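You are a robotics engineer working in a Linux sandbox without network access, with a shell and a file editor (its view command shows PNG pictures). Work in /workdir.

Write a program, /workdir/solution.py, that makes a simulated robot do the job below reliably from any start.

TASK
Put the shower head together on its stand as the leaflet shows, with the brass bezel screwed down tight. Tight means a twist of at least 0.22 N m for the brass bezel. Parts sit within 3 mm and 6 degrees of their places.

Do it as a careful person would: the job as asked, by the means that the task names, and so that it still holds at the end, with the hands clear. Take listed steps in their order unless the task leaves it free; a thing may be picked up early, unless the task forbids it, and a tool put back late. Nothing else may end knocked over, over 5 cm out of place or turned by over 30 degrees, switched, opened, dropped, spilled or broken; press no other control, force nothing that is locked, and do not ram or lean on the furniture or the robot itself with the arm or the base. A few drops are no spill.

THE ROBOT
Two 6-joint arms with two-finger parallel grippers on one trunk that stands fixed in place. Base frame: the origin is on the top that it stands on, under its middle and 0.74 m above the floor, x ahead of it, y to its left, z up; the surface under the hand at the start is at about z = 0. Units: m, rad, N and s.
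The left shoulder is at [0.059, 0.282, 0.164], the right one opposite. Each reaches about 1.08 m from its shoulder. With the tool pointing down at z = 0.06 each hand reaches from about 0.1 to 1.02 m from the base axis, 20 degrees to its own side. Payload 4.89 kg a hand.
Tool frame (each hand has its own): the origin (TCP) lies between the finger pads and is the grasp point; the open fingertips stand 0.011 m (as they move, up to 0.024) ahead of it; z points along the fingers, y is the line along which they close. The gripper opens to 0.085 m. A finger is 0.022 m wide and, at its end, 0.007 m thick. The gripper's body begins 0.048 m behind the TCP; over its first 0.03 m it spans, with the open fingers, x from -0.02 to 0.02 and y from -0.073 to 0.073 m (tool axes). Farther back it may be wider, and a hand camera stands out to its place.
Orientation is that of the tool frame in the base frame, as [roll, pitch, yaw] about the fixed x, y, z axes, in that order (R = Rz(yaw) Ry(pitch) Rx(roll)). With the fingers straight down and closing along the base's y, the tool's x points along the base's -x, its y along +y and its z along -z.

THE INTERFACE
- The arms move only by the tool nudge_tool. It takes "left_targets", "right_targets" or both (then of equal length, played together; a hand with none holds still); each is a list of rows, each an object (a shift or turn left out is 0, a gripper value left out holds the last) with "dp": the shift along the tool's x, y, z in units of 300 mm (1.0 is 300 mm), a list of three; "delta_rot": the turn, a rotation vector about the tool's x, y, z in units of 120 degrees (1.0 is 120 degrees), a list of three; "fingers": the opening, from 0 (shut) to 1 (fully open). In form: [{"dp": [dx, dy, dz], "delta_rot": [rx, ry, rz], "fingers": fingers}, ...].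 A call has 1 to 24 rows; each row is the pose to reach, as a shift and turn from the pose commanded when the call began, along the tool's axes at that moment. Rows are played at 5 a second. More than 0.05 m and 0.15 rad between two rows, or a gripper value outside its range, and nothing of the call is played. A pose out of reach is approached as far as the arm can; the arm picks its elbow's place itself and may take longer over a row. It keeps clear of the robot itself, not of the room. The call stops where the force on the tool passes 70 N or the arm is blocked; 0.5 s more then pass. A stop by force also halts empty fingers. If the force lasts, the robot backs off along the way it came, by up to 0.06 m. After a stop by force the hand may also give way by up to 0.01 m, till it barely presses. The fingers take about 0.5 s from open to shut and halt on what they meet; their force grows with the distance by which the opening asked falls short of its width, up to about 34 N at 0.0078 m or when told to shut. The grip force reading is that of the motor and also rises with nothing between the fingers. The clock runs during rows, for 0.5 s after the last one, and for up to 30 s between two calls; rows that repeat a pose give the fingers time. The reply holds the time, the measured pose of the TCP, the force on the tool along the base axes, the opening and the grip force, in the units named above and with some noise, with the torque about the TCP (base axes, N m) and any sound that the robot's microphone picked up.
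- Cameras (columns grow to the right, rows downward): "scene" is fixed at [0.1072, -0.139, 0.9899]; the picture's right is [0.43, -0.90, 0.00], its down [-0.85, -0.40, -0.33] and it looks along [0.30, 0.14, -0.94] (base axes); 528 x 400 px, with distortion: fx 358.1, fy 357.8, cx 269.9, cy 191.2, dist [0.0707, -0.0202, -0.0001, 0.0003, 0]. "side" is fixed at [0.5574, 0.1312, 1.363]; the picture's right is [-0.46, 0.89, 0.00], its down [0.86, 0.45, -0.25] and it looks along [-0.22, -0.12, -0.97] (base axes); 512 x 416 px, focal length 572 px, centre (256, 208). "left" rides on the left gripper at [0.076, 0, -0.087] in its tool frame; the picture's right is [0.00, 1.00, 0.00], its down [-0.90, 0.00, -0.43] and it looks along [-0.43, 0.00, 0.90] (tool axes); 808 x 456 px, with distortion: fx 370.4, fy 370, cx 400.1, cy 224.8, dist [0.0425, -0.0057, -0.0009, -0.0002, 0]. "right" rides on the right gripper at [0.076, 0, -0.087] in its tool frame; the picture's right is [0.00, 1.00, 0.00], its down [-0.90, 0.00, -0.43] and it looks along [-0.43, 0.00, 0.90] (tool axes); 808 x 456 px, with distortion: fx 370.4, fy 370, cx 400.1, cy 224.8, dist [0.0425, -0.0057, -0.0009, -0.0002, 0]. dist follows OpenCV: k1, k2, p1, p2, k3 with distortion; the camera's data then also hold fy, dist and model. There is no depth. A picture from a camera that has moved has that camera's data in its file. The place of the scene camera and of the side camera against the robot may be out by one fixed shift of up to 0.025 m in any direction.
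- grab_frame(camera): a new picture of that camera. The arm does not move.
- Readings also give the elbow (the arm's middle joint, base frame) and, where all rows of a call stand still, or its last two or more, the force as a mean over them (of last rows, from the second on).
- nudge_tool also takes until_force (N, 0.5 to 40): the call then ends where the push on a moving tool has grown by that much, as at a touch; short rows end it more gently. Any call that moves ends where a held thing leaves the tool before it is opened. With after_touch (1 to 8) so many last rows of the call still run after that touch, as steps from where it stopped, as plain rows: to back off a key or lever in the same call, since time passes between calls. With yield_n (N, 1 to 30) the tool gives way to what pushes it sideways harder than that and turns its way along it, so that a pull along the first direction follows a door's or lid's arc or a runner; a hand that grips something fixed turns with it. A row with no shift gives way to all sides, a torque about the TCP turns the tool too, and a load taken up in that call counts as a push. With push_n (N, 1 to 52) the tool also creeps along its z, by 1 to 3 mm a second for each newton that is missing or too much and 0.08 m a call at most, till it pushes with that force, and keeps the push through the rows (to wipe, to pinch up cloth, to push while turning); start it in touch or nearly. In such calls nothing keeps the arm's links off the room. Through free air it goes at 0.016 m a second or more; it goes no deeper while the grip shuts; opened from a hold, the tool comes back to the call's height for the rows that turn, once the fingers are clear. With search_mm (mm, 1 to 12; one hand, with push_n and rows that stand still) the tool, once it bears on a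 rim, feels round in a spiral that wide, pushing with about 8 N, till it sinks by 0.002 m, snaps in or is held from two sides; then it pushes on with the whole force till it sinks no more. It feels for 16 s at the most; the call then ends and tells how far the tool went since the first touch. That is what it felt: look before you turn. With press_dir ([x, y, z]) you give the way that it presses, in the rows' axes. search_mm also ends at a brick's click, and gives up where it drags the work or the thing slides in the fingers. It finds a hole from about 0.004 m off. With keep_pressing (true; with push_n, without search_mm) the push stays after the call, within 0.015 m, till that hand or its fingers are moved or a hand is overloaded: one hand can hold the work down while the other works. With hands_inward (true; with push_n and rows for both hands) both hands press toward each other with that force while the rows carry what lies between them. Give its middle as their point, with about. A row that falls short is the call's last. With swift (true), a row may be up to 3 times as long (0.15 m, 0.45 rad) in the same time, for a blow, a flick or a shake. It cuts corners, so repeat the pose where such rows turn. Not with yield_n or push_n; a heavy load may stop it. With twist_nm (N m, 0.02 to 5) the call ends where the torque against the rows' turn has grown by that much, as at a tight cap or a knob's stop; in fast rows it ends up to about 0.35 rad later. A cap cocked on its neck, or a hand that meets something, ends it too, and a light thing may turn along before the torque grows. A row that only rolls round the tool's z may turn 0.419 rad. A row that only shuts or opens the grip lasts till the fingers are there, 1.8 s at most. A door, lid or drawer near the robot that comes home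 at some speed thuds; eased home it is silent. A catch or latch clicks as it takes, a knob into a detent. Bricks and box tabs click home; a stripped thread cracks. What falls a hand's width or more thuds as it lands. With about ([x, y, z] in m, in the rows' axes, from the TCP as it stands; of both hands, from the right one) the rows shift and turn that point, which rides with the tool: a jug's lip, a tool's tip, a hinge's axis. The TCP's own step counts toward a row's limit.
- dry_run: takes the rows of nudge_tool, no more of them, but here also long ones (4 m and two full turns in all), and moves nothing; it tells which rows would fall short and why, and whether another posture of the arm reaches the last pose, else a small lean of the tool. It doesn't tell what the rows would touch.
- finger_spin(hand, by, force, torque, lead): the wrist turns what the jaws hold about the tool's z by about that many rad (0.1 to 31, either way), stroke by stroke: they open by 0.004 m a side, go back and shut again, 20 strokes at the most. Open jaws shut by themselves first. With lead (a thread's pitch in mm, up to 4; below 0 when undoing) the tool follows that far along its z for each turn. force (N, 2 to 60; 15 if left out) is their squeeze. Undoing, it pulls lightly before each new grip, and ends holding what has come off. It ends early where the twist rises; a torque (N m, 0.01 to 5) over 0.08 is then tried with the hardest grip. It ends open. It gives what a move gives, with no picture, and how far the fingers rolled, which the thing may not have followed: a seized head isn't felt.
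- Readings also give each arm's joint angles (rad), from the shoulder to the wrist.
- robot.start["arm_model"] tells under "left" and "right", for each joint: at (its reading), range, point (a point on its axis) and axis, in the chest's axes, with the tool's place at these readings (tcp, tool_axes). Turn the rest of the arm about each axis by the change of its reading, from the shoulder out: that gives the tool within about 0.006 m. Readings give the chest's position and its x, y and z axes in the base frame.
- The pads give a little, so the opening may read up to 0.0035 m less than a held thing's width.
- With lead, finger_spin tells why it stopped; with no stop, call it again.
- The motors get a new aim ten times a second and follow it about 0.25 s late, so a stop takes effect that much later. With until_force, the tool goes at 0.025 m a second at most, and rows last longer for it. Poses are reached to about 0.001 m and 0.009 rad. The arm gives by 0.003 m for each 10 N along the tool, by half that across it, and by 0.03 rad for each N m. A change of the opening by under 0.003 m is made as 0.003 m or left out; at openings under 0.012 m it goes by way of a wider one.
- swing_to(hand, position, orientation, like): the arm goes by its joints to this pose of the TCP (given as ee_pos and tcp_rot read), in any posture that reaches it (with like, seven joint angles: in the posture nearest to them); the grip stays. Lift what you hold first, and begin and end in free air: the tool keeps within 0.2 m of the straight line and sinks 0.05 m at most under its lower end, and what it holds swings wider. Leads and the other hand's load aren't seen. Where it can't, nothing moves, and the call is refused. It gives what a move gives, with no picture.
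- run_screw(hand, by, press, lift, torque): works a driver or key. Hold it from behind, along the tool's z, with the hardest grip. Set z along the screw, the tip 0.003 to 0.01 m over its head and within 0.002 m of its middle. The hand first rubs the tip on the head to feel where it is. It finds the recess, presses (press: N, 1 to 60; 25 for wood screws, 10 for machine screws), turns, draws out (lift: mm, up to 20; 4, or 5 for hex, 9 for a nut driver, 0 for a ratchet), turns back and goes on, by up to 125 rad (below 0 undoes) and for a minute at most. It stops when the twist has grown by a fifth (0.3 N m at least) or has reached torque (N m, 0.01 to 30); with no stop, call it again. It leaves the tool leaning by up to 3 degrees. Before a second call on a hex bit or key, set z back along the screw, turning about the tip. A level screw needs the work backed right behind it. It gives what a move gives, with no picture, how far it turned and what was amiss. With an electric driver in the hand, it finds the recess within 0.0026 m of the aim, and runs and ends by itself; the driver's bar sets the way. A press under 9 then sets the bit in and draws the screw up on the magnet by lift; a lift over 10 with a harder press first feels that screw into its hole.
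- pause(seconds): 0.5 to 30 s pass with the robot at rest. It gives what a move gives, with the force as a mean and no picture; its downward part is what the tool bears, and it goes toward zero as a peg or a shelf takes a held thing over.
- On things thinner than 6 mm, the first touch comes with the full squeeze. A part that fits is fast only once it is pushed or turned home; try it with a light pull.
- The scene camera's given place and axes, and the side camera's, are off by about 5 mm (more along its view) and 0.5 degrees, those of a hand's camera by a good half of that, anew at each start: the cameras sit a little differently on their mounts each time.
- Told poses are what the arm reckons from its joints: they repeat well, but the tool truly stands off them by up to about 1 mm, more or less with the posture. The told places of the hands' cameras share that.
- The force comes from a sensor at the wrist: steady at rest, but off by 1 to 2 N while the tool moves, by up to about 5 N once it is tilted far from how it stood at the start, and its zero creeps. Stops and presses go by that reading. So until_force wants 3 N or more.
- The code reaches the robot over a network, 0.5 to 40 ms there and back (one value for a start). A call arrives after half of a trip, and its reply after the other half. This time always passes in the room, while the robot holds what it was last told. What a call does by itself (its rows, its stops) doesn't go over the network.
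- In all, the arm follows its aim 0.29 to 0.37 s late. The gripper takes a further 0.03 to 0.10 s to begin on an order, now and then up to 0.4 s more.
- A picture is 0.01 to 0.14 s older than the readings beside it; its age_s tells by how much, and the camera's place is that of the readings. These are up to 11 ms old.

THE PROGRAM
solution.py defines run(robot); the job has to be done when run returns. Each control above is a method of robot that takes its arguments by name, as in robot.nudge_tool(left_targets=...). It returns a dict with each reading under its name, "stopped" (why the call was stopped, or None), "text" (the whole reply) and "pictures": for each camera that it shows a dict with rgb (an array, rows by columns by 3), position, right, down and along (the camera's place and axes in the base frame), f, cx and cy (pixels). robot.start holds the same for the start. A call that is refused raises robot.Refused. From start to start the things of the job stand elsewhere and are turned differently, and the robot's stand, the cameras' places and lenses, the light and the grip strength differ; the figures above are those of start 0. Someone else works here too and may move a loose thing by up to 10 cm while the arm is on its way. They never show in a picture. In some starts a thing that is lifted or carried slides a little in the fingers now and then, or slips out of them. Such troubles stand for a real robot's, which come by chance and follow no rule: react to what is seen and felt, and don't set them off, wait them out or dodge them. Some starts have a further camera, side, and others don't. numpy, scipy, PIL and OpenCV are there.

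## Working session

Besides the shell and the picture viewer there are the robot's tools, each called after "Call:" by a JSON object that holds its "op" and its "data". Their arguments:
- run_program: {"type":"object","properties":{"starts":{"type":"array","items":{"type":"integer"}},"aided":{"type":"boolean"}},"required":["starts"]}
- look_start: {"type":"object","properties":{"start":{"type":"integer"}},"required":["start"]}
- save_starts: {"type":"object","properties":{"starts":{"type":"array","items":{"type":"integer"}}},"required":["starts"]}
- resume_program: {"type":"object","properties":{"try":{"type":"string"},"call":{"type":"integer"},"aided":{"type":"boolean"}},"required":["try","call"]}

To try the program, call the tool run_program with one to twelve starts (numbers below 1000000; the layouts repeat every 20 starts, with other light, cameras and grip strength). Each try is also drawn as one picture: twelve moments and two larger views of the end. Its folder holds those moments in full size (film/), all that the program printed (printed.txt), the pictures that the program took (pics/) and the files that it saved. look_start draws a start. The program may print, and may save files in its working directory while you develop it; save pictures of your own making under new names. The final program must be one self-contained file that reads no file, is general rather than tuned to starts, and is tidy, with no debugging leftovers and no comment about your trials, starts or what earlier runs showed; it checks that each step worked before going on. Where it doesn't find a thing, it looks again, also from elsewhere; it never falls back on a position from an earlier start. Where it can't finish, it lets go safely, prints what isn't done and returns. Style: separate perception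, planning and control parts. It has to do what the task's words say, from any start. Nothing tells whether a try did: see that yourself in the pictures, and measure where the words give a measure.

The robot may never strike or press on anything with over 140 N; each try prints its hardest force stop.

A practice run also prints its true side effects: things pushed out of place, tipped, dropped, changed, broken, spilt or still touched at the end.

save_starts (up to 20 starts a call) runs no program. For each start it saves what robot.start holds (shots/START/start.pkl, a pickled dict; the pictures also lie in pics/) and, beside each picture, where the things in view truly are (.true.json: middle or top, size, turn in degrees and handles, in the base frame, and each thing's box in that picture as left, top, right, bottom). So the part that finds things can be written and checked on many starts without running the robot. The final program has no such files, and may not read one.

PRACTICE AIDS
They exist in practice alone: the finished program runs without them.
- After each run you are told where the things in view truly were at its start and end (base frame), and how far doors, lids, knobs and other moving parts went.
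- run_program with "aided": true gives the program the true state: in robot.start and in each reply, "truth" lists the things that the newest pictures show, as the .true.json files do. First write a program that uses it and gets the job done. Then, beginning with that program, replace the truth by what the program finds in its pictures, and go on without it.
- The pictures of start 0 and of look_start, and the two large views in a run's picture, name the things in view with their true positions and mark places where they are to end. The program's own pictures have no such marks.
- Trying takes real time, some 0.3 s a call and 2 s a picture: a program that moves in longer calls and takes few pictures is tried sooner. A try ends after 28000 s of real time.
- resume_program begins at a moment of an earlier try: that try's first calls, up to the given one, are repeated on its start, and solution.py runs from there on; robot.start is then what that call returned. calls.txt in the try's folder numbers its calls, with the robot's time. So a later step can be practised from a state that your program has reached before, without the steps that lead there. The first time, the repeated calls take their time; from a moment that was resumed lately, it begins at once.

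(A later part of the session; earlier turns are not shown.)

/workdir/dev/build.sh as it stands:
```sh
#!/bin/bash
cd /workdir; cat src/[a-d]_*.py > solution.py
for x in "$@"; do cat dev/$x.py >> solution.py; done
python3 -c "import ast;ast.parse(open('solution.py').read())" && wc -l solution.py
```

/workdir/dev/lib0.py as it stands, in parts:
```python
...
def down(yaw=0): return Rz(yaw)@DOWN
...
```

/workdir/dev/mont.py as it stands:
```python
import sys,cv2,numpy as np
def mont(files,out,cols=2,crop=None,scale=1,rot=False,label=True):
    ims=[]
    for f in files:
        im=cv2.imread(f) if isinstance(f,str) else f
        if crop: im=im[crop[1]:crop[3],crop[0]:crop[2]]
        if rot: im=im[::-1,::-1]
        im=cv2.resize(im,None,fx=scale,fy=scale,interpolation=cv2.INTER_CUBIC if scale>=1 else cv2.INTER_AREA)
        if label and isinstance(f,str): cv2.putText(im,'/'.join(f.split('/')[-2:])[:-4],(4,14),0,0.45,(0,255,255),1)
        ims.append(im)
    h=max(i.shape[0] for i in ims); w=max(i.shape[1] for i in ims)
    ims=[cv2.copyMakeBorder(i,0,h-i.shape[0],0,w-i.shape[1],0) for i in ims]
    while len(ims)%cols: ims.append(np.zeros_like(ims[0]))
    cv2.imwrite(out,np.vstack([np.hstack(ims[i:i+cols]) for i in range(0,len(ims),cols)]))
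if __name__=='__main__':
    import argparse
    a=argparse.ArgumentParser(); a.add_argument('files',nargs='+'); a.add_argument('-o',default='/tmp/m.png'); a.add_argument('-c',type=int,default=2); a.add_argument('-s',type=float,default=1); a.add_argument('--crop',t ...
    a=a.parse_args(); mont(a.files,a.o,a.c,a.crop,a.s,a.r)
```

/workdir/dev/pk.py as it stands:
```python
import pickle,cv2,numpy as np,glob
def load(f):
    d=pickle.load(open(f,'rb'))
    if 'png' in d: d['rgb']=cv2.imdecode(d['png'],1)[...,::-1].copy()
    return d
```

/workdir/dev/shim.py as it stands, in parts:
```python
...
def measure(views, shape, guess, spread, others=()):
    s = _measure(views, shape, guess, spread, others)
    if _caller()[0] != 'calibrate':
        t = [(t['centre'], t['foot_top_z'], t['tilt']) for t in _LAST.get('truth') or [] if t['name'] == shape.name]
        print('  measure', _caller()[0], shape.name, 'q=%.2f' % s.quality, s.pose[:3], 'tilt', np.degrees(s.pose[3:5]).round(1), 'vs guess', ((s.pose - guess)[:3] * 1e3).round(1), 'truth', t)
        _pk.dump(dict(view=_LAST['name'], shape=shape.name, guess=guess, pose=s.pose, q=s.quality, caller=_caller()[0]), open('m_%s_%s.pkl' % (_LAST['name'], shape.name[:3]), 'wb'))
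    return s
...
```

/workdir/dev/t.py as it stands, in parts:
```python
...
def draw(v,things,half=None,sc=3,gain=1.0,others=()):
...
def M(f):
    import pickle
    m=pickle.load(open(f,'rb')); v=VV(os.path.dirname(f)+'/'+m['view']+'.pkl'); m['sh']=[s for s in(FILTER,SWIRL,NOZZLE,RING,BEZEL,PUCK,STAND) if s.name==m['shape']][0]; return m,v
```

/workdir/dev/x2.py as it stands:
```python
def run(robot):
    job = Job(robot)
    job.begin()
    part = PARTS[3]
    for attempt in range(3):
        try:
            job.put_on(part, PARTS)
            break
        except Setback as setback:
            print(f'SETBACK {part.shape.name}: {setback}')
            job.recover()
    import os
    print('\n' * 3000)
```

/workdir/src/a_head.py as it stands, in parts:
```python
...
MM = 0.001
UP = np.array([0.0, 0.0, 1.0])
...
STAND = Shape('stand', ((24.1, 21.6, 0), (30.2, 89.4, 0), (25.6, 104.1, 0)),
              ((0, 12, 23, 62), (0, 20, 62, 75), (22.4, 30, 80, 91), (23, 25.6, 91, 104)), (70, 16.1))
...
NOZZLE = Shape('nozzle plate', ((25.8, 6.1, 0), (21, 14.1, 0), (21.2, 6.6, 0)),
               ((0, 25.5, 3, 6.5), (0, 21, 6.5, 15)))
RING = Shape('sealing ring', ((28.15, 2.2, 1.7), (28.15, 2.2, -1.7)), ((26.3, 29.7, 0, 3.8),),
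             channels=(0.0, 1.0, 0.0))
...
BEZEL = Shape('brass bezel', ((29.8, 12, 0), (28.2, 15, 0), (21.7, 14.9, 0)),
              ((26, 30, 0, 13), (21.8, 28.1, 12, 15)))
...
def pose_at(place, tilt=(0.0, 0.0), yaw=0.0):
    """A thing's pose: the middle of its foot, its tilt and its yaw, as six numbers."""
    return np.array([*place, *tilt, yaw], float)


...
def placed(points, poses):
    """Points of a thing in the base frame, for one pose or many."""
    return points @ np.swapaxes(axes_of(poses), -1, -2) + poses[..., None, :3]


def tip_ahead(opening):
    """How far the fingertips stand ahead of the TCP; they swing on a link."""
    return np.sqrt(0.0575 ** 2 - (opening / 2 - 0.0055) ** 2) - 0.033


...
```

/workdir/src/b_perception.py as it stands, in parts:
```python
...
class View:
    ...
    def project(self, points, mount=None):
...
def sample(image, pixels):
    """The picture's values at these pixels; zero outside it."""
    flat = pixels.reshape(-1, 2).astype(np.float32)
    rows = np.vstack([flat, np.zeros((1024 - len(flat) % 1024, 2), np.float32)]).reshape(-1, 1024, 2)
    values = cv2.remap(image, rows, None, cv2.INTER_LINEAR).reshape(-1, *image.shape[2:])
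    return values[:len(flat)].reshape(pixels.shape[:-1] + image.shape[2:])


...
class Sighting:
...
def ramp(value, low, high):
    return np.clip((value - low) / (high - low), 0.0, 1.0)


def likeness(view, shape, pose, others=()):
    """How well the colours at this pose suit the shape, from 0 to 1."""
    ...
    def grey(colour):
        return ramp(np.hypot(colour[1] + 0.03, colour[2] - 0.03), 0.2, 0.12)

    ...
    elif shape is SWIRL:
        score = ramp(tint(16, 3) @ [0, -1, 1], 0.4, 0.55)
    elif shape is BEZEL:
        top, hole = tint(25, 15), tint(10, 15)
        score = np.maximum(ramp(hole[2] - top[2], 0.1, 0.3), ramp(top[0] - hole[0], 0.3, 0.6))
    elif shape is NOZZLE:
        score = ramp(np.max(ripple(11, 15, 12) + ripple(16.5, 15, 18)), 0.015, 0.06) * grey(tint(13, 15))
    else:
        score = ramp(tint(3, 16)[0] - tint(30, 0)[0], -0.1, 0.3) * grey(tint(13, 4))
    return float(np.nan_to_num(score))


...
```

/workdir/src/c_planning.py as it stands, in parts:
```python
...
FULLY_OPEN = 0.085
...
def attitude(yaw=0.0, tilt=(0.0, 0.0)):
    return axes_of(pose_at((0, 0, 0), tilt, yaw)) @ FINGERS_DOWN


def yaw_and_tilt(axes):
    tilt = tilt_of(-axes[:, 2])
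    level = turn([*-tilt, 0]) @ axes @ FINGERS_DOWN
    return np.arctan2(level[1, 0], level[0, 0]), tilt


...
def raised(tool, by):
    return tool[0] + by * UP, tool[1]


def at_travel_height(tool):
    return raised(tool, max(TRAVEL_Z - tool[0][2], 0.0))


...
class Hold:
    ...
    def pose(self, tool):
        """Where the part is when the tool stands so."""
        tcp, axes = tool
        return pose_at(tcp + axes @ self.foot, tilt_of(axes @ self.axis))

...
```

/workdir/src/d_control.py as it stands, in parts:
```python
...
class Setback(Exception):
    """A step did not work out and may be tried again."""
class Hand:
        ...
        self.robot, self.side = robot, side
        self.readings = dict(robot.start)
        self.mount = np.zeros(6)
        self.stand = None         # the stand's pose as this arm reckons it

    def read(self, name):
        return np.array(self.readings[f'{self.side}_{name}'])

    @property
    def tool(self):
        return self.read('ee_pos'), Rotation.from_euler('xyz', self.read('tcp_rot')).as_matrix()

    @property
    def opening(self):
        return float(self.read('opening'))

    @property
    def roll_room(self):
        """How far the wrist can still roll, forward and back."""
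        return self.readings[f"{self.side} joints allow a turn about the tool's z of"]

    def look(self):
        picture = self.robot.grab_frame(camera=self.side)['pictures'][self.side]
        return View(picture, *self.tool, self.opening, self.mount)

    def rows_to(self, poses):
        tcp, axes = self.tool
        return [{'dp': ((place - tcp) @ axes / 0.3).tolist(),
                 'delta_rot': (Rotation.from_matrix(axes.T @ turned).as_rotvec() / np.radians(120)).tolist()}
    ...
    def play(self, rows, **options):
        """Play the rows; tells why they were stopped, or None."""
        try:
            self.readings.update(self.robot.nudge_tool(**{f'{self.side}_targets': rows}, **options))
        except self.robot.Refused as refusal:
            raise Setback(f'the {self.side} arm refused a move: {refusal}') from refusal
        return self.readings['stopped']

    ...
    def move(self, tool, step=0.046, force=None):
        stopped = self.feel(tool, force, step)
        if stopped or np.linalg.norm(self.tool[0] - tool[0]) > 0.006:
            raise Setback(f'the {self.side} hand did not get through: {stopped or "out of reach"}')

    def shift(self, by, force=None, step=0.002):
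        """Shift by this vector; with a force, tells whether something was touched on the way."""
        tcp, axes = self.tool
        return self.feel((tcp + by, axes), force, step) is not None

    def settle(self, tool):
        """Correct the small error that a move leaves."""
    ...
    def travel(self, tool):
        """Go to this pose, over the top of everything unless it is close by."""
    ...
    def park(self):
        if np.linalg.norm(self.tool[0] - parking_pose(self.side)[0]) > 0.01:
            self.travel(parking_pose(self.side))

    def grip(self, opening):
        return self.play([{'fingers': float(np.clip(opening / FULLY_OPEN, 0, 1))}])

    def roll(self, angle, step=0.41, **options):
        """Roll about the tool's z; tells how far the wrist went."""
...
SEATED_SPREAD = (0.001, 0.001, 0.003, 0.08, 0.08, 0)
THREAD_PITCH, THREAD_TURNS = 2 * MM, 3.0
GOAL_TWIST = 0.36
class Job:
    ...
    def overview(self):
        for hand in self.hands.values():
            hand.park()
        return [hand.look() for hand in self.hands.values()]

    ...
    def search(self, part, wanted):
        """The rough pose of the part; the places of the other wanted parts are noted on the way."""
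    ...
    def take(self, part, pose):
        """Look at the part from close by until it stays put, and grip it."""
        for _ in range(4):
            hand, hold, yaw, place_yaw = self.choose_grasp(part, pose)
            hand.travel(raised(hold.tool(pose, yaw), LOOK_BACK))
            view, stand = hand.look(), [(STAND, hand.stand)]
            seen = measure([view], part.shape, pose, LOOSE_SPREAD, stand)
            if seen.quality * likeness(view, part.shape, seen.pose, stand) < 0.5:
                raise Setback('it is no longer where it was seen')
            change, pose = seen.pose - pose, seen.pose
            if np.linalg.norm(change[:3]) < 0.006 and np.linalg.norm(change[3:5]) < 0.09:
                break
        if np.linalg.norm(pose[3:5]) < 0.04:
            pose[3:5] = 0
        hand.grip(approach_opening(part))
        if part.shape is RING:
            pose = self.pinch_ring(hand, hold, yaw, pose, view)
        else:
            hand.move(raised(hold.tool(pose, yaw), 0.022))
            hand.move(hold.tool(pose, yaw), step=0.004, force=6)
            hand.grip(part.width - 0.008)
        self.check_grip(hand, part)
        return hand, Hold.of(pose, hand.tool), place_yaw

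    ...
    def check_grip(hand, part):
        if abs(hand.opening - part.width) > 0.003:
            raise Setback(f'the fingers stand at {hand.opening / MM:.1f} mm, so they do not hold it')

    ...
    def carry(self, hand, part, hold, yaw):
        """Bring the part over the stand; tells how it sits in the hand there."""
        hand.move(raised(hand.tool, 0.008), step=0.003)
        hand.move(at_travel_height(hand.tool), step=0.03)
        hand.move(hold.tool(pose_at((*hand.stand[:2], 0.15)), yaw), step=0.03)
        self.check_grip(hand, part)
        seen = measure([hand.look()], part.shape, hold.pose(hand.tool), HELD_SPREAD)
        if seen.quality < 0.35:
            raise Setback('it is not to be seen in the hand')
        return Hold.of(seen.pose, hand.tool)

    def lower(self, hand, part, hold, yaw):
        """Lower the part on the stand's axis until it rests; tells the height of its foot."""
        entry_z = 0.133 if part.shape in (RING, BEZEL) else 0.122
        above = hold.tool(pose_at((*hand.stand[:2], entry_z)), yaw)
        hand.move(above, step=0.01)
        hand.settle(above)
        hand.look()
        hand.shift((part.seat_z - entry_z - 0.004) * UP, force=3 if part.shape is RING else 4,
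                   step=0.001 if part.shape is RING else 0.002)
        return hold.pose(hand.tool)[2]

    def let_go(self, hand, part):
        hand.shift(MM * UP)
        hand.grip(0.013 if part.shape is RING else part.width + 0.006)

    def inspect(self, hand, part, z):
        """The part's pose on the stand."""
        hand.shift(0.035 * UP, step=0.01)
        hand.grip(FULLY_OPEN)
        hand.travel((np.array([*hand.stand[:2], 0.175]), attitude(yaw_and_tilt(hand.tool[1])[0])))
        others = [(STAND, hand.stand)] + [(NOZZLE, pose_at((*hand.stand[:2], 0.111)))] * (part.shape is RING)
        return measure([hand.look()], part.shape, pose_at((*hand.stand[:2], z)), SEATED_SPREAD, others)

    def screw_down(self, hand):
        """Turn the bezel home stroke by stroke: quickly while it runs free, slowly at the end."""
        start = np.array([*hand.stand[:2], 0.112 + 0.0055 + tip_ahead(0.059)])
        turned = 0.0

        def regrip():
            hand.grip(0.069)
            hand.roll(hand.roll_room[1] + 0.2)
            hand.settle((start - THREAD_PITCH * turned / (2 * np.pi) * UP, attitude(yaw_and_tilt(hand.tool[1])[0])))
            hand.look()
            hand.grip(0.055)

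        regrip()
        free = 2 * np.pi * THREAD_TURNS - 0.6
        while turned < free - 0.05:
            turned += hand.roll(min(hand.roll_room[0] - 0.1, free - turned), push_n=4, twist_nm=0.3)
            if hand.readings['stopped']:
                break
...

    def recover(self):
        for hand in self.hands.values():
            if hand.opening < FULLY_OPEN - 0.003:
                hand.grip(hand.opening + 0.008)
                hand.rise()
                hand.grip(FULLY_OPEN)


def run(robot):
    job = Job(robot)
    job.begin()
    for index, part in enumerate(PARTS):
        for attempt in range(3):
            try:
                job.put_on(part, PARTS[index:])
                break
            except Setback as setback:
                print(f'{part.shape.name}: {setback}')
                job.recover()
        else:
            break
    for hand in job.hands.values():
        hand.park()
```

```bash
cd /workdir && python3 - <<'E'
p='src/d_control.py'; s=open(p).read()
import re
s=re.sub(r"\n +print\('   PINCH.*","",s)
a=s.index("    def lower(self"); b=s.index("    def recover(self")
s=s[:a]+'''    def lower(self, hand, part, hold, yaw):
        """Lower the part on the stand's axis until it rests; tells the height of its foot."""
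        entry_z = 0.133 if part.shape in (RING, BEZEL) else 0.122
        above = hold.tool(pose_at((*hand.stand[:2], entry_z)), yaw)
        hand.move(above, step=0.01)
        hand.settle(above)
        touched = hand.shift((part.seat_z - entry_z - 0.004) * UP, force=3 if part.shape is RING else 4,
                             step=0.001 if part.shape is RING else 0.002)
        self.check_grip(hand, part)
        if not touched:
            raise Setback('it met nothing on the stand')
        return hold.pose(hand.tool)[2]

    def set_down(self, hand, part, hold, yaw):
        """Lower the part until it rests at the height of its seat, and let it go."""
        for _ in range(3):
            hold = self.carry(hand, part, hold, yaw)
            z = self.lower(hand, part, hold, yaw)
            print(f'DBG {part.shape.name}: foot at {z:.4f}')
            if z < (0.128 if part.shape is RING else part.seat_z + 0.0018):
                hand.shift(MM * UP)
                hand.grip(0.013 if part.shape is RING else part.width + 0.006)
                return
        raise Setback('it does not go down to its seat')

    def inspect(self, hand, part, z):
        """The part's pose on the stand."""
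        hand.shift(0.035 * UP, step=0.01)
        hand.grip(FULLY_OPEN)
        hand.travel((np.array([*hand.stand[:2], 0.175]), attitude(yaw_and_tilt(hand.tool[1])[0])))
        others = [(STAND, hand.stand)] + [(NOZZLE, pose_at((*hand.stand[:2], 0.111)))] * (part.shape is RING)
        return measure([hand.look()], part.shape, pose_at((*hand.stand[:2], z)), SEATED_SPREAD, others)

    def screw_down(self, hand):
        """Turn the bezel home stroke by stroke: quickly while it runs free, slowly at the end."""
        start = np.array([*hand.stand[:2], 0.112 + 0.0055 + tip_ahead(0.059)])
        turned, squeeze = 0.0, 0.055

        def regrip():
            hand.grip(0.069)
            hand.roll(hand.roll_room[1] + 0.2)
            depth = THREAD_PITCH * min(turned / (2 * np.pi), THREAD_TURNS)
            hand.settle((start - depth * UP, attitude(yaw_and_tilt(hand.tool[1])[0])))
            hand.grip(squeeze)

        regrip()
        free = 2 * np.pi * THREAD_TURNS - 0.6
        while turned < free - 0.05:
            turned += hand.roll(min(hand.roll_room[0] - 0.1, free - turned), push_n=4, twist_nm=0.3)
            if hand.readings['stopped']:
                break
            if hand.roll_room[0] < 1.5:
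                regrip()
        while turned < free + 2 * np.pi:
            if hand.roll_room[0] < 1.3:
                regrip()
            turned += hand.roll(0.7, step=0.03, twist_nm=0.22)
            if not hand.readings['stopped']:
                continue
            for _ in range(26):
                turned += hand.roll(np.radians(1.0))
                if hand.twist > GOAL_TWIST and hand.steady_twist() > GOAL_TWIST:
                    print(f'DBG bezel: {turned / (2 * np.pi):.2f} turns, {hand.twist:.2f} N m')
                    hand.grip(0.07)
                    return
            squeeze = 0.05
            hand.grip(squeeze)
        raise Setback('it does not get tight')

    def put_on(self, part, wanted):
        hand, hold, yaw = self.take(part, self.search(part, wanted))
        hand.move(raised(hand.tool, 0.008), step=0.003)
        self.set_down(hand, part, hold, yaw)
        if part.shape is BEZEL:
            self.screw_down(hand)
        seen = self.inspect(hand, part, 0.106 if part.shape is BEZEL else part.seat_z)
        print('DBG   seen', part.shape.name, seen.quality, (seen.pose[:3] - [*hand.stand[:2], 0]) * 1e3, np.degrees(seen.pose[3:5]))

'''+s[b:]
s=s.replace('''        hand.move(raised(hand.tool, 0.008), step=0.003)
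        hand.move(at_travel_height(hand.tool), step=0.03)
        hand.move(hold.tool(pose_at((*hand.stand[:2], 0.15)), yaw), step=0.03)''','''        hand.move(at_travel_height(hand.tool), step=0.03)
        hand.move(hold.tool(pose_at((*hand.stand[:2], 0.15)), yaw), step=0.03)''')
s=s.replace('''    def look(self):''','''    @property
    def twist(self):
        """The torque with which a thing under the hand resists being screwed down."""
        return float(self.read('wrist_torque')[2])

    def steady_twist(self):
        twists = []
        for _ in range(3):
            self.play([{}])
            twists.append(self.twist)
        return float(np.median(twists))

    def look(self):''')
s=s.replace("print(f'{part.shape.name}: {setback}')","print(f'SETBACK {part.shape.name}: {setback}')")
s=s.replace("        hand.park()\n","        hand.park()\n") 
open(p,'w').write(s)
p='src/b_perception.py'; s=open(p).read()
s=s.replace("score = ramp(tint(3, 16)[0] - tint(30, 0)[0], -0.1, 0.3) * grey(tint(13, 4))","score = ramp(tint(3, 16)[0] - tint(30, 0)[0], -0.1, 0.3) * max(grey(tint(13, 4)), grey(tint(13, 4) - 0.35 * (tint(30, 0) * [0, 1, 1])))")
open(p,'w').write(s)
E
cat >> dev/shim.py <<'E'
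_run = run
def run(robot):
    try:
        _run(robot)
    except Exception:
        import traceback; traceback.print_exc(file=_sys.stdout)
    print('\n' * 3000)
E
python3 - <<'E'
import sys; sys.path.insert(0,'/workdir/dev')
exec(open('/workdir/dev/t.py').read())
ims=[]
for f in sorted(glob.glob('/workdir/runs/029_start158/m_*take*'))+sorted(glob.glob('/workdir/runs/029_start1[45][01]/m_*take_fil*')):
    m,v=M(f)
    angle = np.linspace(0, 2 * np.pi, 72, endpoint=False); out=np.stack([np.cos(angle), np.sin(angle), 0 * angle], 1)
    tint=lambda r,h: np.median(sample(v.tint,v.project(placed((r*out+h*UP)*MM,m['pose']))),0)
    print(f[-40:],m['q'],m['pose'][:3]*1e3,likeness(v,m['sh'],m['pose']),tint(3,16),tint(13,4),tint(20.5,4),tint(30,0))
    ims.append(draw(v,[(m['sh'],m['pose'])],half=90,sc=2))
mont(ims,'/tmp/m.png',3)
E
```

```text
ir/runs/029_start158/m_v011_take_fil.pkl 0.49930106826696696 [314.33 378.97  21.71] 1.0 [-0.65  0.06 -0.09] [-1.21  0.06 -0.08] [-1.21  0.18 -0.28] [-1.31  0.22 -0.33]
ir/runs/029_start158/m_v014_take_fil.pkl 0.9355182835463077 [360.6  417.12  -0.99] 1.0 [-0.85  0.1  -0.14] [-1.36  0.07 -0.09] [-0.77  0.07 -0.1 ] [-1.24  0.23 -0.34]
ir/runs/029_start158/m_v015_take_fil.pkl 0.9342571025575329 [360.65 416.9   -0.77] 1.0 [-0.84  0.11 -0.16] [-1.35  0.08 -0.11] [-0.73  0.09 -0.12] [-1.19  0.23 -0.34]
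ir/runs/029_start158/m_v018_take_fil.pkl 0.9430633259147266 [360.6  417.14  -0.79] 1.0 [-0.81  0.1  -0.14] [-1.34  0.07 -0.09] [-0.72  0.07 -0.1 ] [-1.2   0.23 -0.33]
ir/runs/029_start158/m_v019_take_fil.pkl 0.9374065476610506 [360.81 417.17  -0.77] 1.0 [-0.9   0.11 -0.15] [-1.4   0.08 -0.11] [-0.8   0.08 -0.11] [-1.25  0.24 -0.34]
ir/runs/029_start140/m_v011_take_fil.pkl 0.9636379160842264 [386.35 235.69   9.39] 1.0 [-0.67  0.01 -0.09] [-1.08 -0.03 -0.02] [-0.52 -0.02 -0.04] [-1.15 -0.2   0.04]
ir/runs/029_start151/m_v011_take_fil.pkl 0.8357896786859089 [120.97 -30.28   9.45] 1.0 [-0.47  0.08 -0.1 ] [-0.58  0.02  0.02] [-0.38  0.05 -0.03] [-1.03 -0.07  0.06]
```

View /tmp/m.png

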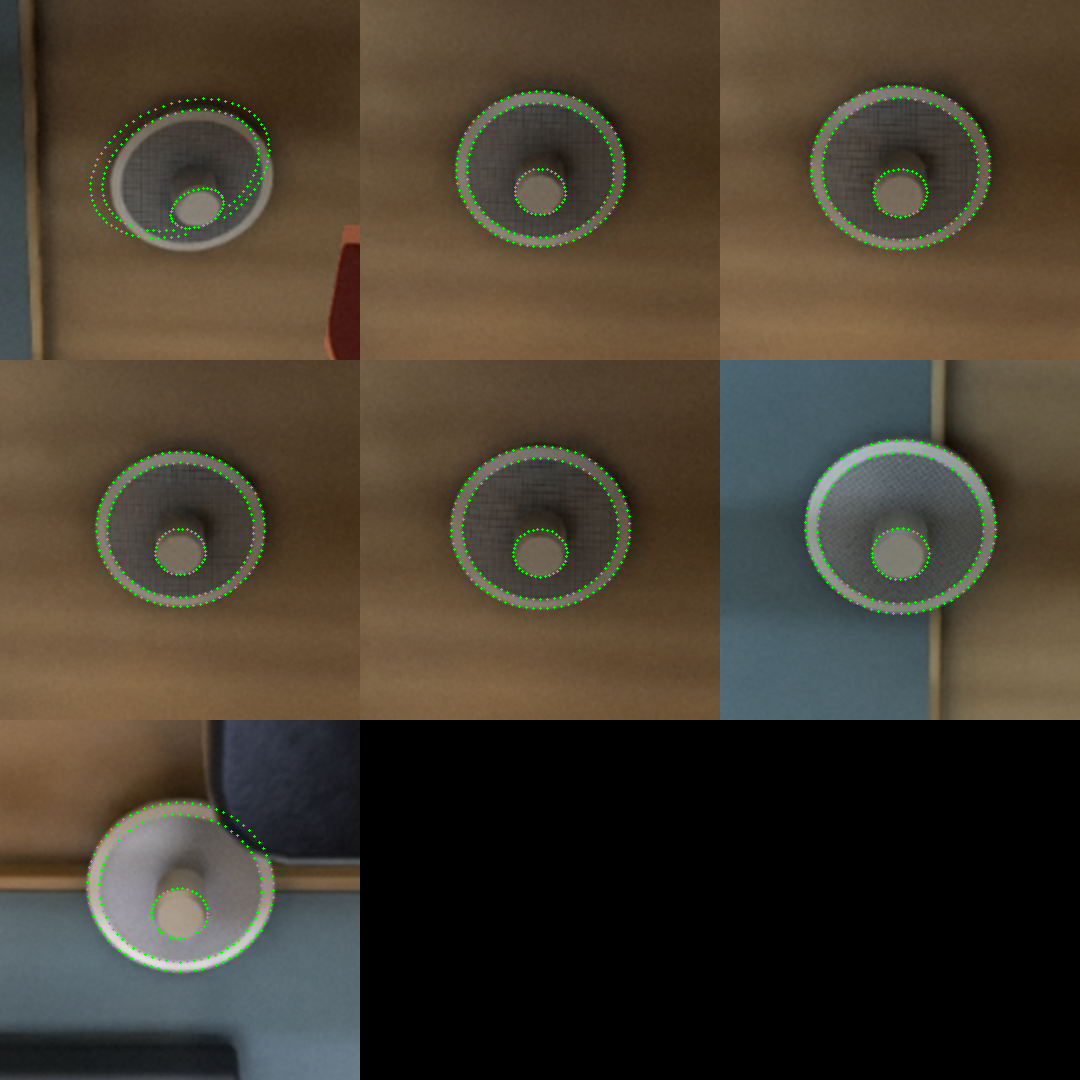

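```bash
cd /workdir && sed -i 's/seen.pose, stand) < 0.5:/seen.pose, stand) < 0.56:/' src/d_control.py && dev/build.sh shim
```

```text
1008 solution.py
```

Call:
{"op": "run_program", "data": {"starts": [160,161,162,163,164,165,166,167,168,169,170,171], "aided": true}}

```text
start 160: the program ran to its end; ended at 290 s after 223 calls; force stops 1, the hardest at 2377 N; side effects: none; picture: runs/032_start160/film.png
truly, at the start (base frame, m): filter screen middle [0.386, 0.235, 0.019], turned 125.0 degrees; swirl insert middle [0.469, 0.013, 0.018], turned -111.0 degrees; nozzle plate middle [0.386, 0.151, 0.018], turned 136.0 degrees; sealing ring middle [0.315, -0.24, 0.021], turned -90.0 degrees; brass bezel middle [0.459, -0.13, 0.018], turned -89.0 degrees; shower head leaflet middle [0.657, -0.076, 0.133], turned -95.0 degrees; shower head shell middle [0.335, -0.035, 0.062], turned -90.0 degrees; shower head board middle [0.37, -0.035, 0.011], turned -90.0 degrees
truly, at the end (base frame, m): filter screen middle [0.235, -0.433, 0.09], turned -174.0 degrees; swirl insert middle [0.233, -0.434, 0.094], turned -178.0 degrees; nozzle plate middle [0.233, -0.433, 0.114], turned 81.0 degrees; sealing ring middle [0.236, -0.435, 0.118], turned -147.0 degrees; brass bezel middle [0.235, -0.434, 0.107], turned -148.0 degrees

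start 161: the program ran to its end; ended at 97 s after 76 calls; force stops 0; side effects: none; picture: runs/032_start161/film.png
truly, at the start (base frame, m): filter screen middle [0.222, 0.153, 0.019], turned 153.0 degrees; swirl insert middle [0.474, -0.098, 0.018], turned 103.0 degrees; nozzle plate middle [0.499, 0.096, 0.018], turned -142.0 degrees; sealing ring middle [0.315, -0.19, 0.021], turned -90.0 degrees; brass bezel middle [0.483, -0.192, 0.018], turned 136.0 degrees; shower head leaflet middle [0.668, 0.014, 0.133], turned -92.0 degrees; shower head shell middle [0.335, 0.015, 0.062], turned -90.0 degrees; shower head board middle [0.37, 0.015, 0.011], turned -90.0 degrees
truly, at the end (base frame, m): filter screen middle [0.336, 0.015, 0.105], turned 154.0 degrees; swirl insert middle [0.336, 0.015, 0.108], turned 112.0 degrees; nozzle plate middle [0.499, 0.096, 0.018], turned -142.0 degrees; sealing ring middle [0.315, -0.19, 0.021], turned -90.0 degrees; brass bezel middle [0.483, -0.192, 0.018], turned 136.0 degrees

start 162: the program ran to its end; ended at 165 s after 126 calls; force stops 0; side effects: none; picture: runs/032_start162/film.png
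truly, at the start (base frame, m): filter screen middle [0.273, 0.098, 0.019], turned -88.0 degrees; swirl insert middle [0.376, -0.158, 0.018], turned 45.0 degrees; nozzle plate middle [0.493, -0.002, 0.018], turned 51.0 degrees; sealing ring middle [0.315, -0.24, 0.021], turned -90.0 degrees; brass bezel middle [0.44, -0.25, 0.018], turned -90.0 degrees; shower head leaflet middle [0.657, -0.054, 0.133], turned -87.0 degrees; shower head shell middle [0.335, -0.035, 0.062], turned -90.0 degrees; shower head board middle [0.37, -0.035, 0.011], turned -90.0 degrees
truly, at the end (base frame, m): filter screen middle [0.335, -0.035, 0.105], turned -89.0 degrees; swirl insert middle [0.335, -0.035, 0.108], turned 45.0 degrees; nozzle plate middle [0.493, -0.002, 0.018], turned 51.0 degrees; sealing ring middle [0.315, -0.24, 0.021], turned -90.0 degrees; brass bezel middle [0.44, -0.25, 0.018], turned -90.0 degrees

start 163: the program ran to its end; ended at 129 s after 111 calls; force stops 0; side effects: none; picture: runs/032_start163/film.png
truly, at the start (base frame, m): filter screen middle [0.177, 0.182, 0.019], turned 45.0 degrees; swirl insert middle [0.436, -0.001, 0.018], turned 161.0 degrees; nozzle plate middle [0.395, 0.173, 0.018], turned -61.0 degrees; sealing ring middle [0.265, -0.19, 0.021], turned -90.0 degrees; brass bezel middle [0.372, -0.132, 0.018], turned 155.0 degrees; shower head leaflet middle [0.621, -0.026, 0.133], turned -89.0 degrees
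truly, at the end (base frame, m): filter screen middle [0.285, 0.015, 0.105], turned 45.0 degrees; swirl insert middle [0.285, 0.015, 0.108], turned 162.0 degrees; nozzle plate middle [0.395, 0.173, 0.018], turned -61.0 degrees; sealing ring middle [0.265, -0.19, 0.021], turned -90.0 degrees; brass bezel middle [0.372, -0.132, 0.018], turned 155.0 degrees

start 164: the program ran to its end; ended at 277 s after 212 calls; force stops 0; side effects: none; picture: runs/032_start164/film.png
truly, at the start (base frame, m): filter screen middle [0.268, 0.19, 0.019], turned 76.0 degrees; swirl insert middle [0.496, -0.047, 0.018], turned 43.0 degrees; nozzle plate middle [0.406, 0.207, 0.018], turned -21.0 degrees; sealing ring middle [0.315, -0.19, 0.021], turned -90.0 degrees; brass bezel middle [0.49, -0.159, 0.018], turned 122.0 degrees; shower head leaflet middle [0.657, -0.024, 0.133], turned -91.0 degrees
truly, at the end (base frame, m): filter screen middle [0.336, 0.016, 0.105], turned 76.0 degrees; swirl insert middle [0.336, 0.016, 0.108], turned 44.0 degrees; nozzle plate middle [0.336, 0.015, 0.118], turned -21.0 degrees; sealing ring middle [0.335, 0.014, 0.104], turned -92.0 degrees; brass bezel middle [0.335, 0.015, 0.113], turned 118.0 degrees

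start 165: the program ran to its end; ended at 108 s after 80 calls; force stops 0; side effects: none; picture: runs/032_start165/film.png
truly, at the start (base frame, m): filter screen middle [0.264, 0.188, 0.019], turned -32.0 degrees; swirl insert middle [0.494, 0.076, 0.018], turned -18.0 degrees; nozzle plate middle [0.404, 0.175, 0.018], turned 171.0 degrees; sealing ring middle [0.315, -0.24, 0.021], turned -90.0 degrees; brass bezel middle [0.41, -0.249, 0.018], turned 99.0 degrees; shower head leaflet middle [0.657, -0.046, 0.133], turned -92.0 degrees; shower head shell middle [0.335, -0.035, 0.062], turned -90.0 degrees
truly, at the end (base frame, m): filter screen middle [0.335, -0.035, 0.105], turned -32.0 degrees; swirl insert middle [0.335, -0.035, 0.108], turned -15.0 degrees; nozzle plate middle [0.404, 0.175, 0.018], turned 171.0 degrees; sealing ring middle [0.315, -0.24, 0.021], turned -90.0 degrees; brass bezel middle [0.41, -0.249, 0.018], turned 99.0 degrees

start 166: the program ran to its end; ended at 266 s after 197 calls; force stops 0; side effects: none; picture: runs/032_start166/film.png
truly, at the start (base frame, m): filter screen middle [0.234, 0.138, 0.019], turned 143.0 degrees; swirl insert middle [0.509, -0.002, 0.018], turned -170.0 degrees; nozzle plate middle [0.356, 0.202, 0.018], turned -118.0 degrees; sealing ring middle [0.315, -0.19, 0.021], turned -90.0 degrees; brass bezel middle [0.432, -0.152, 0.018], turned 165.0 degrees; shower head leaflet middle [0.666, 0.031, 0.133], turned -90.0 degrees; shower head shell middle [0.335, 0.015, 0.062], turned -90.0 degrees; shower head board middle [0.37, 0.015, 0.011], turned -90.0 degrees
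truly, at the end (base frame, m): filter screen middle [0.335, 0.015, 0.105], turned 142.0 degrees; swirl insert middle [0.335, 0.015, 0.108], turned -169.0 degrees; nozzle plate middle [0.335, 0.015, 0.118], turned -119.0 degrees; sealing ring middle [0.336, 0.015, 0.104], turned -90.0 degrees; brass bezel middle [0.335, 0.015, 0.113], turned 161.0 degrees

start 167: the program ran to its end; ended at 288 s after 231 calls; force stops 0; side effects: none; picture: runs/032_start167/film.png
truly, at the start (base frame, m): filter screen middle [0.226, 0.061, 0.019], turned -77.0 degrees; swirl insert middle [0.494, 0.018, 0.018], turned 27.0 degrees; nozzle plate middle [0.346, 0.148, 0.018], turned 150.0 degrees; sealing ring middle [0.315, -0.19, 0.021], turned -90.0 degrees; brass bezel middle [0.467, -0.127, 0.018], turned -97.0 degrees; shower head leaflet middle [0.65, -0.093, 0.133], turned -91.0 degrees; shower head shell middle [0.335, 0.015, 0.062], turned -90.0 degrees; shower head board middle [0.37, 0.015, 0.011], turned -90.0 degrees
truly, at the end (base frame, m): filter screen middle [0.335, 0.015, 0.105], turned -77.0 degrees; swirl insert middle [0.335, 0.015, 0.108], turned 27.0 degrees; nozzle plate middle [0.335, 0.015, 0.118], turned 148.0 degrees; sealing ring middle [0.335, 0.015, 0.104], turned -96.0 degrees; brass bezel middle [0.335, 0.015, 0.113], turned -102.0 degrees

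start 168: the program ran to its end; ended at 210 s after 164 calls; force stops 0; side effects: none; picture: runs/032_start168/film.png
truly, at the start (base frame, m): filter screen middle [0.252, -0.149, 0.019], turned 34.0 degrees; swirl insert middle [0.453, -0.065, 0.018], turned 154.0 degrees; nozzle plate middle [0.485, 0.035, 0.018], turned -178.0 degrees; sealing ring middle [0.315, -0.24, 0.021], turned -90.0 degrees; brass bezel middle [0.444, -0.227, 0.018], turned 14.0 degrees; shower head leaflet middle [0.636, 0.001, 0.133], turned -90.0 degrees; shower head shell middle [0.335, -0.035, 0.062], turned -90.0 degrees; shower head board middle [0.37, -0.035, 0.011], turned -90.0 degrees
truly, at the end (base frame, m): filter screen middle [0.335, -0.035, 0.105], turned 34.0 degrees; swirl insert middle [0.335, -0.034, 0.108], turned 161.0 degrees; nozzle plate middle [0.335, -0.035, 0.119], turned -170.0 degrees; sealing ring middle [0.317, -0.243, 0.021], turned -93.0 degrees; brass bezel middle [0.444, -0.227, 0.018], turned 14.0 degrees

start 169: the program ran to its end; ended at 335 s after 269 calls; force stops 0; side effects: none; picture: runs/032_start169/film.png
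truly, at the start (base frame, m): filter screen middle [0.242, 0.027, 0.019], turned -16.0 degrees; swirl insert middle [0.452, -0.047, 0.018], turned 53.0 degrees; nozzle plate middle [0.471, -0.243, 0.018], turned -137.0 degrees; sealing ring middle [0.315, -0.29, 0.021], turned -90.0 degrees; brass bezel middle [0.35, -0.21, 0.018], turned 179.0 degrees; shower head shell middle [0.335, -0.085, 0.062], turned -90.0 degrees; shower head board middle [0.37, -0.085, 0.011], turned -90.0 degrees; shower head leaflet middle [0.661, -0.005, 0.133], turned -87.0 degrees
truly, at the end (base frame, m): filter screen middle [0.335, -0.085, 0.105], turned -16.0 degrees; swirl insert middle [0.335, -0.084, 0.108], turned 49.0 degrees; nozzle plate middle [0.335, -0.084, 0.118], turned -147.0 degrees; sealing ring middle [0.335, -0.085, 0.104], turned -94.0 degrees; brass bezel middle [0.335, -0.085, 0.113], turned 177.0 degrees

start 170: the program ran to its end; ended at 282 s after 229 calls; force stops 0; side effects: none; picture: runs/032_start170/film.png
truly, at the start (base frame, m): filter screen middle [0.259, 0.234, 0.019], turned 100.0 degrees; swirl insert middle [0.392, -0.136, 0.018], turned -96.0 degrees; nozzle plate middle [0.405, 0.208, 0.018], turned -64.0 degrees; sealing ring middle [0.265, -0.14, 0.021], turned -90.0 degrees; brass bezel middle [0.448, 0.021, 0.018], turned -14.0 degrees; shower head leaflet middle [0.604, 0.083, 0.133], turned -90.0 degrees; shower head board middle [0.32, 0.065, 0.011], turned -90.0 degrees; shower head shell middle [0.285, 0.065, 0.062], turned -90.0 degrees
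truly, at the end (base frame, m): filter screen middle [0.284, 0.065, 0.105], turned 100.0 degrees; swirl insert middle [0.285, 0.065, 0.108], turned -100.0 degrees; nozzle plate middle [0.286, 0.065, 0.118], turned -87.0 degrees; sealing ring middle [0.286, 0.064, 0.104], turned -90.0 degrees; brass bezel middle [0.285, 0.065, 0.113], turned -17.0 degrees

start 171: the program ran to its end; ended at 286 s after 227 calls; force stops 0; side effects: none; picture: runs/032_start171/film.png
truly, at the start (base frame, m): filter screen middle [0.121, -0.03, 0.019], turned 146.0 degrees; swirl insert middle [0.356, -0.22, 0.018], turned 18.0 degrees; nozzle plate middle [0.289, 0.121, 0.018], turned -168.0 degrees; sealing ring middle [0.215, -0.29, 0.021], turned -90.0 degrees; brass bezel middle [0.34, -0.3, 0.018], turned -90.0 degrees; shower head leaflet middle [0.553, -0.064, 0.133], turned -85.0 degrees; shower head board middle [0.27, -0.085, 0.011], turned -90.0 degrees; shower head shell middle [0.235, -0.085, 0.062], turned -90.0 degrees
truly, at the end (base frame, m): filter screen middle [0.235, -0.085, 0.105], turned 146.0 degrees; swirl insert middle [0.235, -0.085, 0.108], turned 17.0 degrees; nozzle plate middle [0.236, -0.085, 0.118], turned -168.0 degrees; sealing ring middle [0.236, -0.085, 0.104], turned -90.0 degrees; brass bezel middle [0.235, -0.085, 0.113], turned -92.0 degrees
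```

```bash
cd /workdir; cat > dev/lg.sh <<'E'
#!/bin/bash
# lg.sh run [pattern] [after] 
sed -E "s/'head pan[^]]*\]',? ?//; s/\[\]//; s/: the force on the tool changed by as much.*/ touch/" runs/$1/printed.txt | grep -v '^$' | cut -c1-${W:-230}
E
chmod +x dev/lg.sh; grep -E "SETBACK|DBG bezel|Traceback|Error" runs/032_*/printed.txt | cut -c1-250; dev/lg.sh 032_start160 | grep -v settle | tail -60
```

```text
runs/032_start160/printed.txt:SETBACK swirl insert: it is no longer where it was seen
runs/032_start160/printed.txt:DBG bezel: 3.06 turns, 0.35 N m
runs/032_start161/printed.txt:SETBACK swirl insert: the right hand did not get through: stopped in row 6 (right hand): the held thing left the tool; the commanded pose is now the measured one
runs/032_start161/printed.txt:SETBACK swirl insert: no hand can get at it
runs/032_start161/printed.txt:SETBACK swirl insert: no hand can get at it
runs/032_start162/printed.txt:SETBACK filter screen: the fingers stand at 3.2 mm, so they do not hold it
runs/032_start162/printed.txt:SETBACK nozzle plate: it is no longer where it was seen
runs/032_start162/printed.txt:SETBACK nozzle plate: it is no longer where it was seen
runs/032_start162/printed.txt:SETBACK nozzle plate: it is no longer where it was seen
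runs/032_start163/printed.txt:SETBACK nozzle plate: it is no longer where it was seen
runs/032_start163/printed.txt:SETBACK nozzle plate: it is no longer where it was seen
runs/032_start163/printed.txt:SETBACK nozzle plate: it is no longer where it was seen
runs/032_start164/printed.txt:DBG bezel: 3.05 turns, 0.46 N m
runs/032_start165/printed.txt:SETBACK swirl insert: it met nothing on the stand
runs/032_start165/printed.txt:SETBACK swirl insert: no hand can get at it
runs/032_start165/printed.txt:SETBACK swirl insert: no hand can get at it
runs/032_start166/printed.txt:DBG bezel: 3.06 turns, 0.31 N m
runs/032_start167/printed.txt:DBG bezel: 3.02 turns, 0.39 N m
runs/032_start168/printed.txt:SETBACK sealing ring: the fingers stand at 0.0 mm, so they do not hold it
runs/032_start168/printed.txt:SETBACK sealing ring: the finger did not meet the holder
runs/032_start168/printed.txt:SETBACK sealing ring: the finger did not meet the holder
runs/032_start169/printed.txt:SETBACK nozzle plate: the right hand did not get through: stopped in row 5 (right hand): the held thing left the tool; the commanded pose is now the measured one
runs/032_start169/printed.txt:SETBACK brass bezel: the right hand did not get through: stopped in row 5 (right hand): the held thing left the tool; the commanded pose is now the measured one
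runs/032_start169/printed.txt:SETBACK brass bezel: the fingers stand at 51.3 mm, so they do not hold it
runs/032_start169/printed.txt:DBG bezel: 3.02 turns, 0.35 N m
runs/032_start170/printed.txt:DBG bezel: 3.06 turns, 0.15 N m
runs/032_start171/printed.txt:DBG bezel: 3.05 turns, 0.28 N m
  look v035_carry right t=201 real=367
  measure carry brass bezel q=0.94 [ 0.3332 -0.0369  0.1507] tilt [0.  0.5] vs guess [-0.7 -0.9  0.9] truth [([0.335, -0.037, 0.158], [0.15, 0.165], 0)]
    202.0 r feel<move<lower n=2  p=[333.3 -34.3 156.6] yaw=0 F=[ 0.2 -0.3 -0.6] Tz=0.01 w=59.5 
    205.0 r feel<shift<lower n=13 {'until_force': 4} p=[333.1 -34.5 135.8] yaw=0 F=[ 0.4 -0.1  0.8] Tz=0.02 w=59.5 ['stopped in row 13 (right hand) touch
DBG brass bezel: foot at 0.1122
    205.9 r feel<shift<set_down n=1  p=[333.1 -34.5 135.8] yaw=0 F=[ 0.8  0.1 -2.5] Tz=0.01 w=59.5 
    207.0 r grip<set_down<put_on n=1  p=[333.3 -34.6 137. ] yaw=0 F=[-0.1 -0.4  0.6] Tz=0.01 w=64.8 
    207.8 r grip<regrip<screw_down n=1  p=[333.3 -34.6 136.9] yaw=0 F=[ 0.1 -0.3  0.5] Tz=0.00 w=68.8 
    210.4 r roll<regrip<screw_down n=9  p=[333.3 -34.5 136.6] yaw=-161 F=[ 0.6 -0.7  0.3] Tz=0.01 w=68.8 
    213.2 r grip<regrip<screw_down n=1  p=[333.8 -34.9 137.8] yaw=-161 F=[ 0.1 -0.8  2.4] Tz=0.00 w=59.2 
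    217.1 r roll<screw_down<put_on n=14 {'push_n': 4, 'twist_nm': 0.3} p=[334.3 -35.4 135.8] yaw=-126 F=[ 0.  -0.2  3.9] Tz=0.04 w=59.2 
    218.2 r grip<regrip<screw_down n=1  p=[334.1 -35.4 134.7] yaw=-125 F=[ 0.3 -0.2  0.9] Tz=0.01 w=68.8 
    221.7 r roll<regrip<screw_down n=14  p=[333.8 -35.2 134.4] yaw=-167 F=[ 0.5 -0.2  0.3] Tz=0.00 w=68.8 
    222.7 r grip<regrip<screw_down n=1  p=[333.8 -35.  134.6] yaw=-167 F=[0.4 0.1 0.1] Tz=0.06 w=59.5 
    226.6 r roll<screw_down<put_on n=14 {'push_n': 4, 'twist_nm': 0.3} p=[334.2 -35.  132.5] yaw=-131 F=[3.4 1.8 2.6] Tz=0.04 w=59.5 
    228.1 r grip<regrip<screw_down n=1  p=[334.1 -35.  132.5] yaw=-132 F=[ 0.8 -0.3  0.2] Tz=0.00 w=69.1 
    231.6 r roll<regrip<screw_down n=14  p=[334.1 -34.8 131. ] yaw=-163 F=[0.3 0.  0.2] Tz=0.01 w=69.1 
    237.0 r grip<regrip<screw_down n=1  p=[333.  -35.1 134. ] yaw=-162 F=[-1.3  2.7 -0.3] Tz=-0.03 w=58.3 
    240.9 r roll<screw_down<put_on n=14 {'push_n': 4, 'twist_nm': 0.3} p=[334.  -35.6 132.1] yaw=-126 F=[1.7 1.  5.2] Tz=0.03 w=58.3 
    242.4 r grip<regrip<screw_down n=1  p=[333.9 -35.6 132. ] yaw=-127 F=[ 0.4 -0.2  0.2] Tz=0.00 w=69.1 
    245.9 r roll<regrip<screw_down n=14  p=[333.8 -35.5 130.1] yaw=-158 F=[ 0.2 -0.3 -0.2] Tz=0.00 w=69.1 
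    251.3 r grip<regrip<screw_down n=1  p=[333.2 -35.1 131.1] yaw=-158 F=[ 0.3 -1.8  1.7] Tz=-0.03 w=59.5 
    252.8 r roll<screw_down<put_on n=4 {'push_n': 4, 'twist_nm': 0.3} p=[333.8 -34.  130.2] yaw=130 F=[1.7 4.1 2.8] Tz=0.04 w=59.5 
    258.3 r roll<screw_down<put_on n=24 {'twist_nm': 0.22} p=[334.3 -34.  129.8] yaw=91 F=[0.7 0.3 0.3] Tz=-0.23 w=59.5 ['stopped in row 24 (right hand): the torque grew by the amount asked; the commanded pose is now the measured 
    259.2 r roll<screw_down<put_on n=1  p=[334.3 -34.  129.7] yaw=91 F=[-0.6 -1.3  2. ] Tz=0.27 w=59.5 
    260.1 r roll<screw_down<put_on n=1  p=[334.4 -34.  129.7] yaw=90 F=[0.4 0.  0.4] Tz=0.32 w=59.5 
    260.9 r roll<screw_down<put_on n=1  p=[334.4 -33.9 129.7] yaw=89 F=[ 0.7 -0.1  0.4] Tz=0.32 w=59.5 
    261.8 r roll<screw_down<put_on n=1  p=[334.4 -33.9 129.7] yaw=88 F=[ 0.4 -0.4  0.5] Tz=0.30 w=59.5 
    262.7 r roll<screw_down<put_on n=1  p=[334.4 -33.8 129.7] yaw=87 F=[ 0.9 -0.5  0.2] Tz=0.28 w=59.5 
    263.6 r roll<screw_down<put_on n=1  p=[334.4 -33.8 129.7] yaw=86 F=[ 0.7 -0.5  0.5] Tz=0.27 w=59.5 
    264.4 r roll<screw_down<put_on n=1  p=[334.5 -33.7 129.7] yaw=85 F=[0.5 0.  0.4] Tz=0.24 w=59.5 
    265.3 r roll<screw_down<put_on n=1  p=[334.5 -33.7 129.7] yaw=84 F=[0.4 0.1 0.3] Tz=0.22 w=59.2 
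    266.2 r roll<screw_down<put_on n=1  p=[334.5 -33.7 129.7] yaw=83 F=[0.4 0.  0.6] Tz=0.17 w=59.2 
    267.1 r roll<screw_down<put_on n=1  p=[334.5 -33.6 129.7] yaw=82 F=[0.3 0.3 0.6] Tz=0.11 w=59.2 
    267.9 r roll<screw_down<put_on n=1  p=[334.6 -33.6 129.7] yaw=81 F=[0.4 0.2 0.6] Tz=0.11 w=59.2 
    268.8 r roll<screw_down<put_on n=1  p=[334.6 -33.6 129.7] yaw=80 F=[0.4 0.  0.5] Tz=0.09 w=58.8 
    269.7 r roll<screw_down<put_on n=1  p=[334.6 -33.6 129.8] yaw=79 F=[0.2 0.1 0.5] Tz=0.10 w=58.8 
    270.5 r roll<screw_down<put_on n=1  p=[334.6 -33.6 129.8] yaw=77 F=[0.3 0.  0.5] Tz=0.15 w=58.3 
    271.4 r roll<screw_down<put_on n=1  p=[334.6 -33.5 129.8] yaw=77 F=[ 0.4 -0.1  0.3] Tz=0.36 w=58.3 
    272.3 r roll<screw_down<put_on n=1  p=[334.7 -33.5 129.8] yaw=76 F=[ 0.  -0.3  0.9] Tz=0.42 w=58.3 
    273.1 r steady_twist<screw_down<put_on n=1  p=[334.7 -33.5 129.8] yaw=76 F=[-1.  -0.8  2.2] Tz=0.40 w=58.3 
    274.0 r steady_twist<screw_down<put_on n=1  p=[334.7 -33.5 129.8] yaw=76 F=[ 0.8 -0.4  0.8] Tz=0.00 w=58.3 
    274.9 r steady_twist<screw_down<put_on n=1  p=[334.7 -33.5 129.7] yaw=76 F=[1.4 0.3 0.5] Tz=-0.02 w=58.3 
    275.8 r roll<screw_down<put_on n=1  p=[334.7 -33.5 129.7] yaw=75 F=[-0.4 -0.3  1. ] Tz=0.49 w=58.3 
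    276.6 r steady_twist<screw_down<put_on n=1  p=[334.7 -33.5 129.7] yaw=75 F=[-0.4 -0.3  1.1] Tz=0.48 w=58.3 
    277.5 r steady_twist<screw_down<put_on n=1  p=[334.7 -33.5 129.6] yaw=75 F=[ 0.1 -1.   1.7] Tz=0.14 w=58.3 
    278.4 r steady_twist<screw_down<put_on n=1  p=[334.7 -33.5 129.6] yaw=75 F=[0.7 0.5 0.9] Tz=0.24 w=58.3 
    279.3 r roll<screw_down<put_on n=1  p=[334.6 -33.6 129.6] yaw=75 F=[4.6 1.3 0.9] Tz=0.42 w=58.3 
    280.1 r steady_twist<screw_down<put_on n=1  p=[334.6 -33.6 129.6] yaw=74 F=[3.6 1.3 0.6] Tz=0.38 w=58.3 
    281.0 r steady_twist<screw_down<put_on n=1  p=[334.6 -33.7 129.6] yaw=74 F=[2.9 1.5 0.8] Tz=0.38 w=58.8 
    281.9 r steady_twist<screw_down<put_on n=1  p=[334.5 -33.7 129.5] yaw=74 F=[2.8 1.3 0.7] Tz=0.35 w=58.8 
DBG bezel: 3.06 turns, 0.35 N m
    282.8 r grip<screw_down<put_on n=1  p=[404.9  86.4 354. ] yaw=78 F=[-1.8  0.6  0. ] Tz=-0.12 w=86.4 ['the right forearm leant on something, up to 197 N', 'heard: thud', 'stops so far: 1, the hardest at 2377 N', 'stopped in row
    284.2 r feel<shift<inspect n=4  p=[404.4  89.  393.4] yaw=78 F=[-1.  -0.3 -3.8] Tz=-0.07 w=85.2 ['stops so far: 1, the hardest at 2377 N']
    285.1 r grip<inspect<put_on n=1  p=[404.4  89.  393.5] yaw=78 F=[-1.1 -0.4 -3.7] Tz=-0.07 w=85.2 ['stops so far: 1, the hardest at 2377 N']
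    287.0 r feel<move<travel n=6  p=[333.2 -35.9 175. ] yaw=78 F=[0.4 0.1 0.2] Tz=-0.01 w=85.2 ['stops so far: 1, the hardest at 2377 N']
  look v036_inspect right t=287 real=774
  measure inspect brass bezel q=-0.00 [ 0.3337 -0.0352  0.106 ] tilt [0. 0.] vs guess [0. 0. 0.] truth [([0.236, -0.434, 0.107], [0.095, 0.12], 9)]
DBG   seen brass bezel -0.001915719757803658 [  0.   0. 106.] [0. 0.]
    290.1 r feel<move<travel n=11  p=[ 274.2 -328.8  521.2] yaw=-0 F=[ 0.7  0.1 -0.2] Tz=0.00 w=85.2 ['stops so far: 1, the hardest at 2377 N']
```

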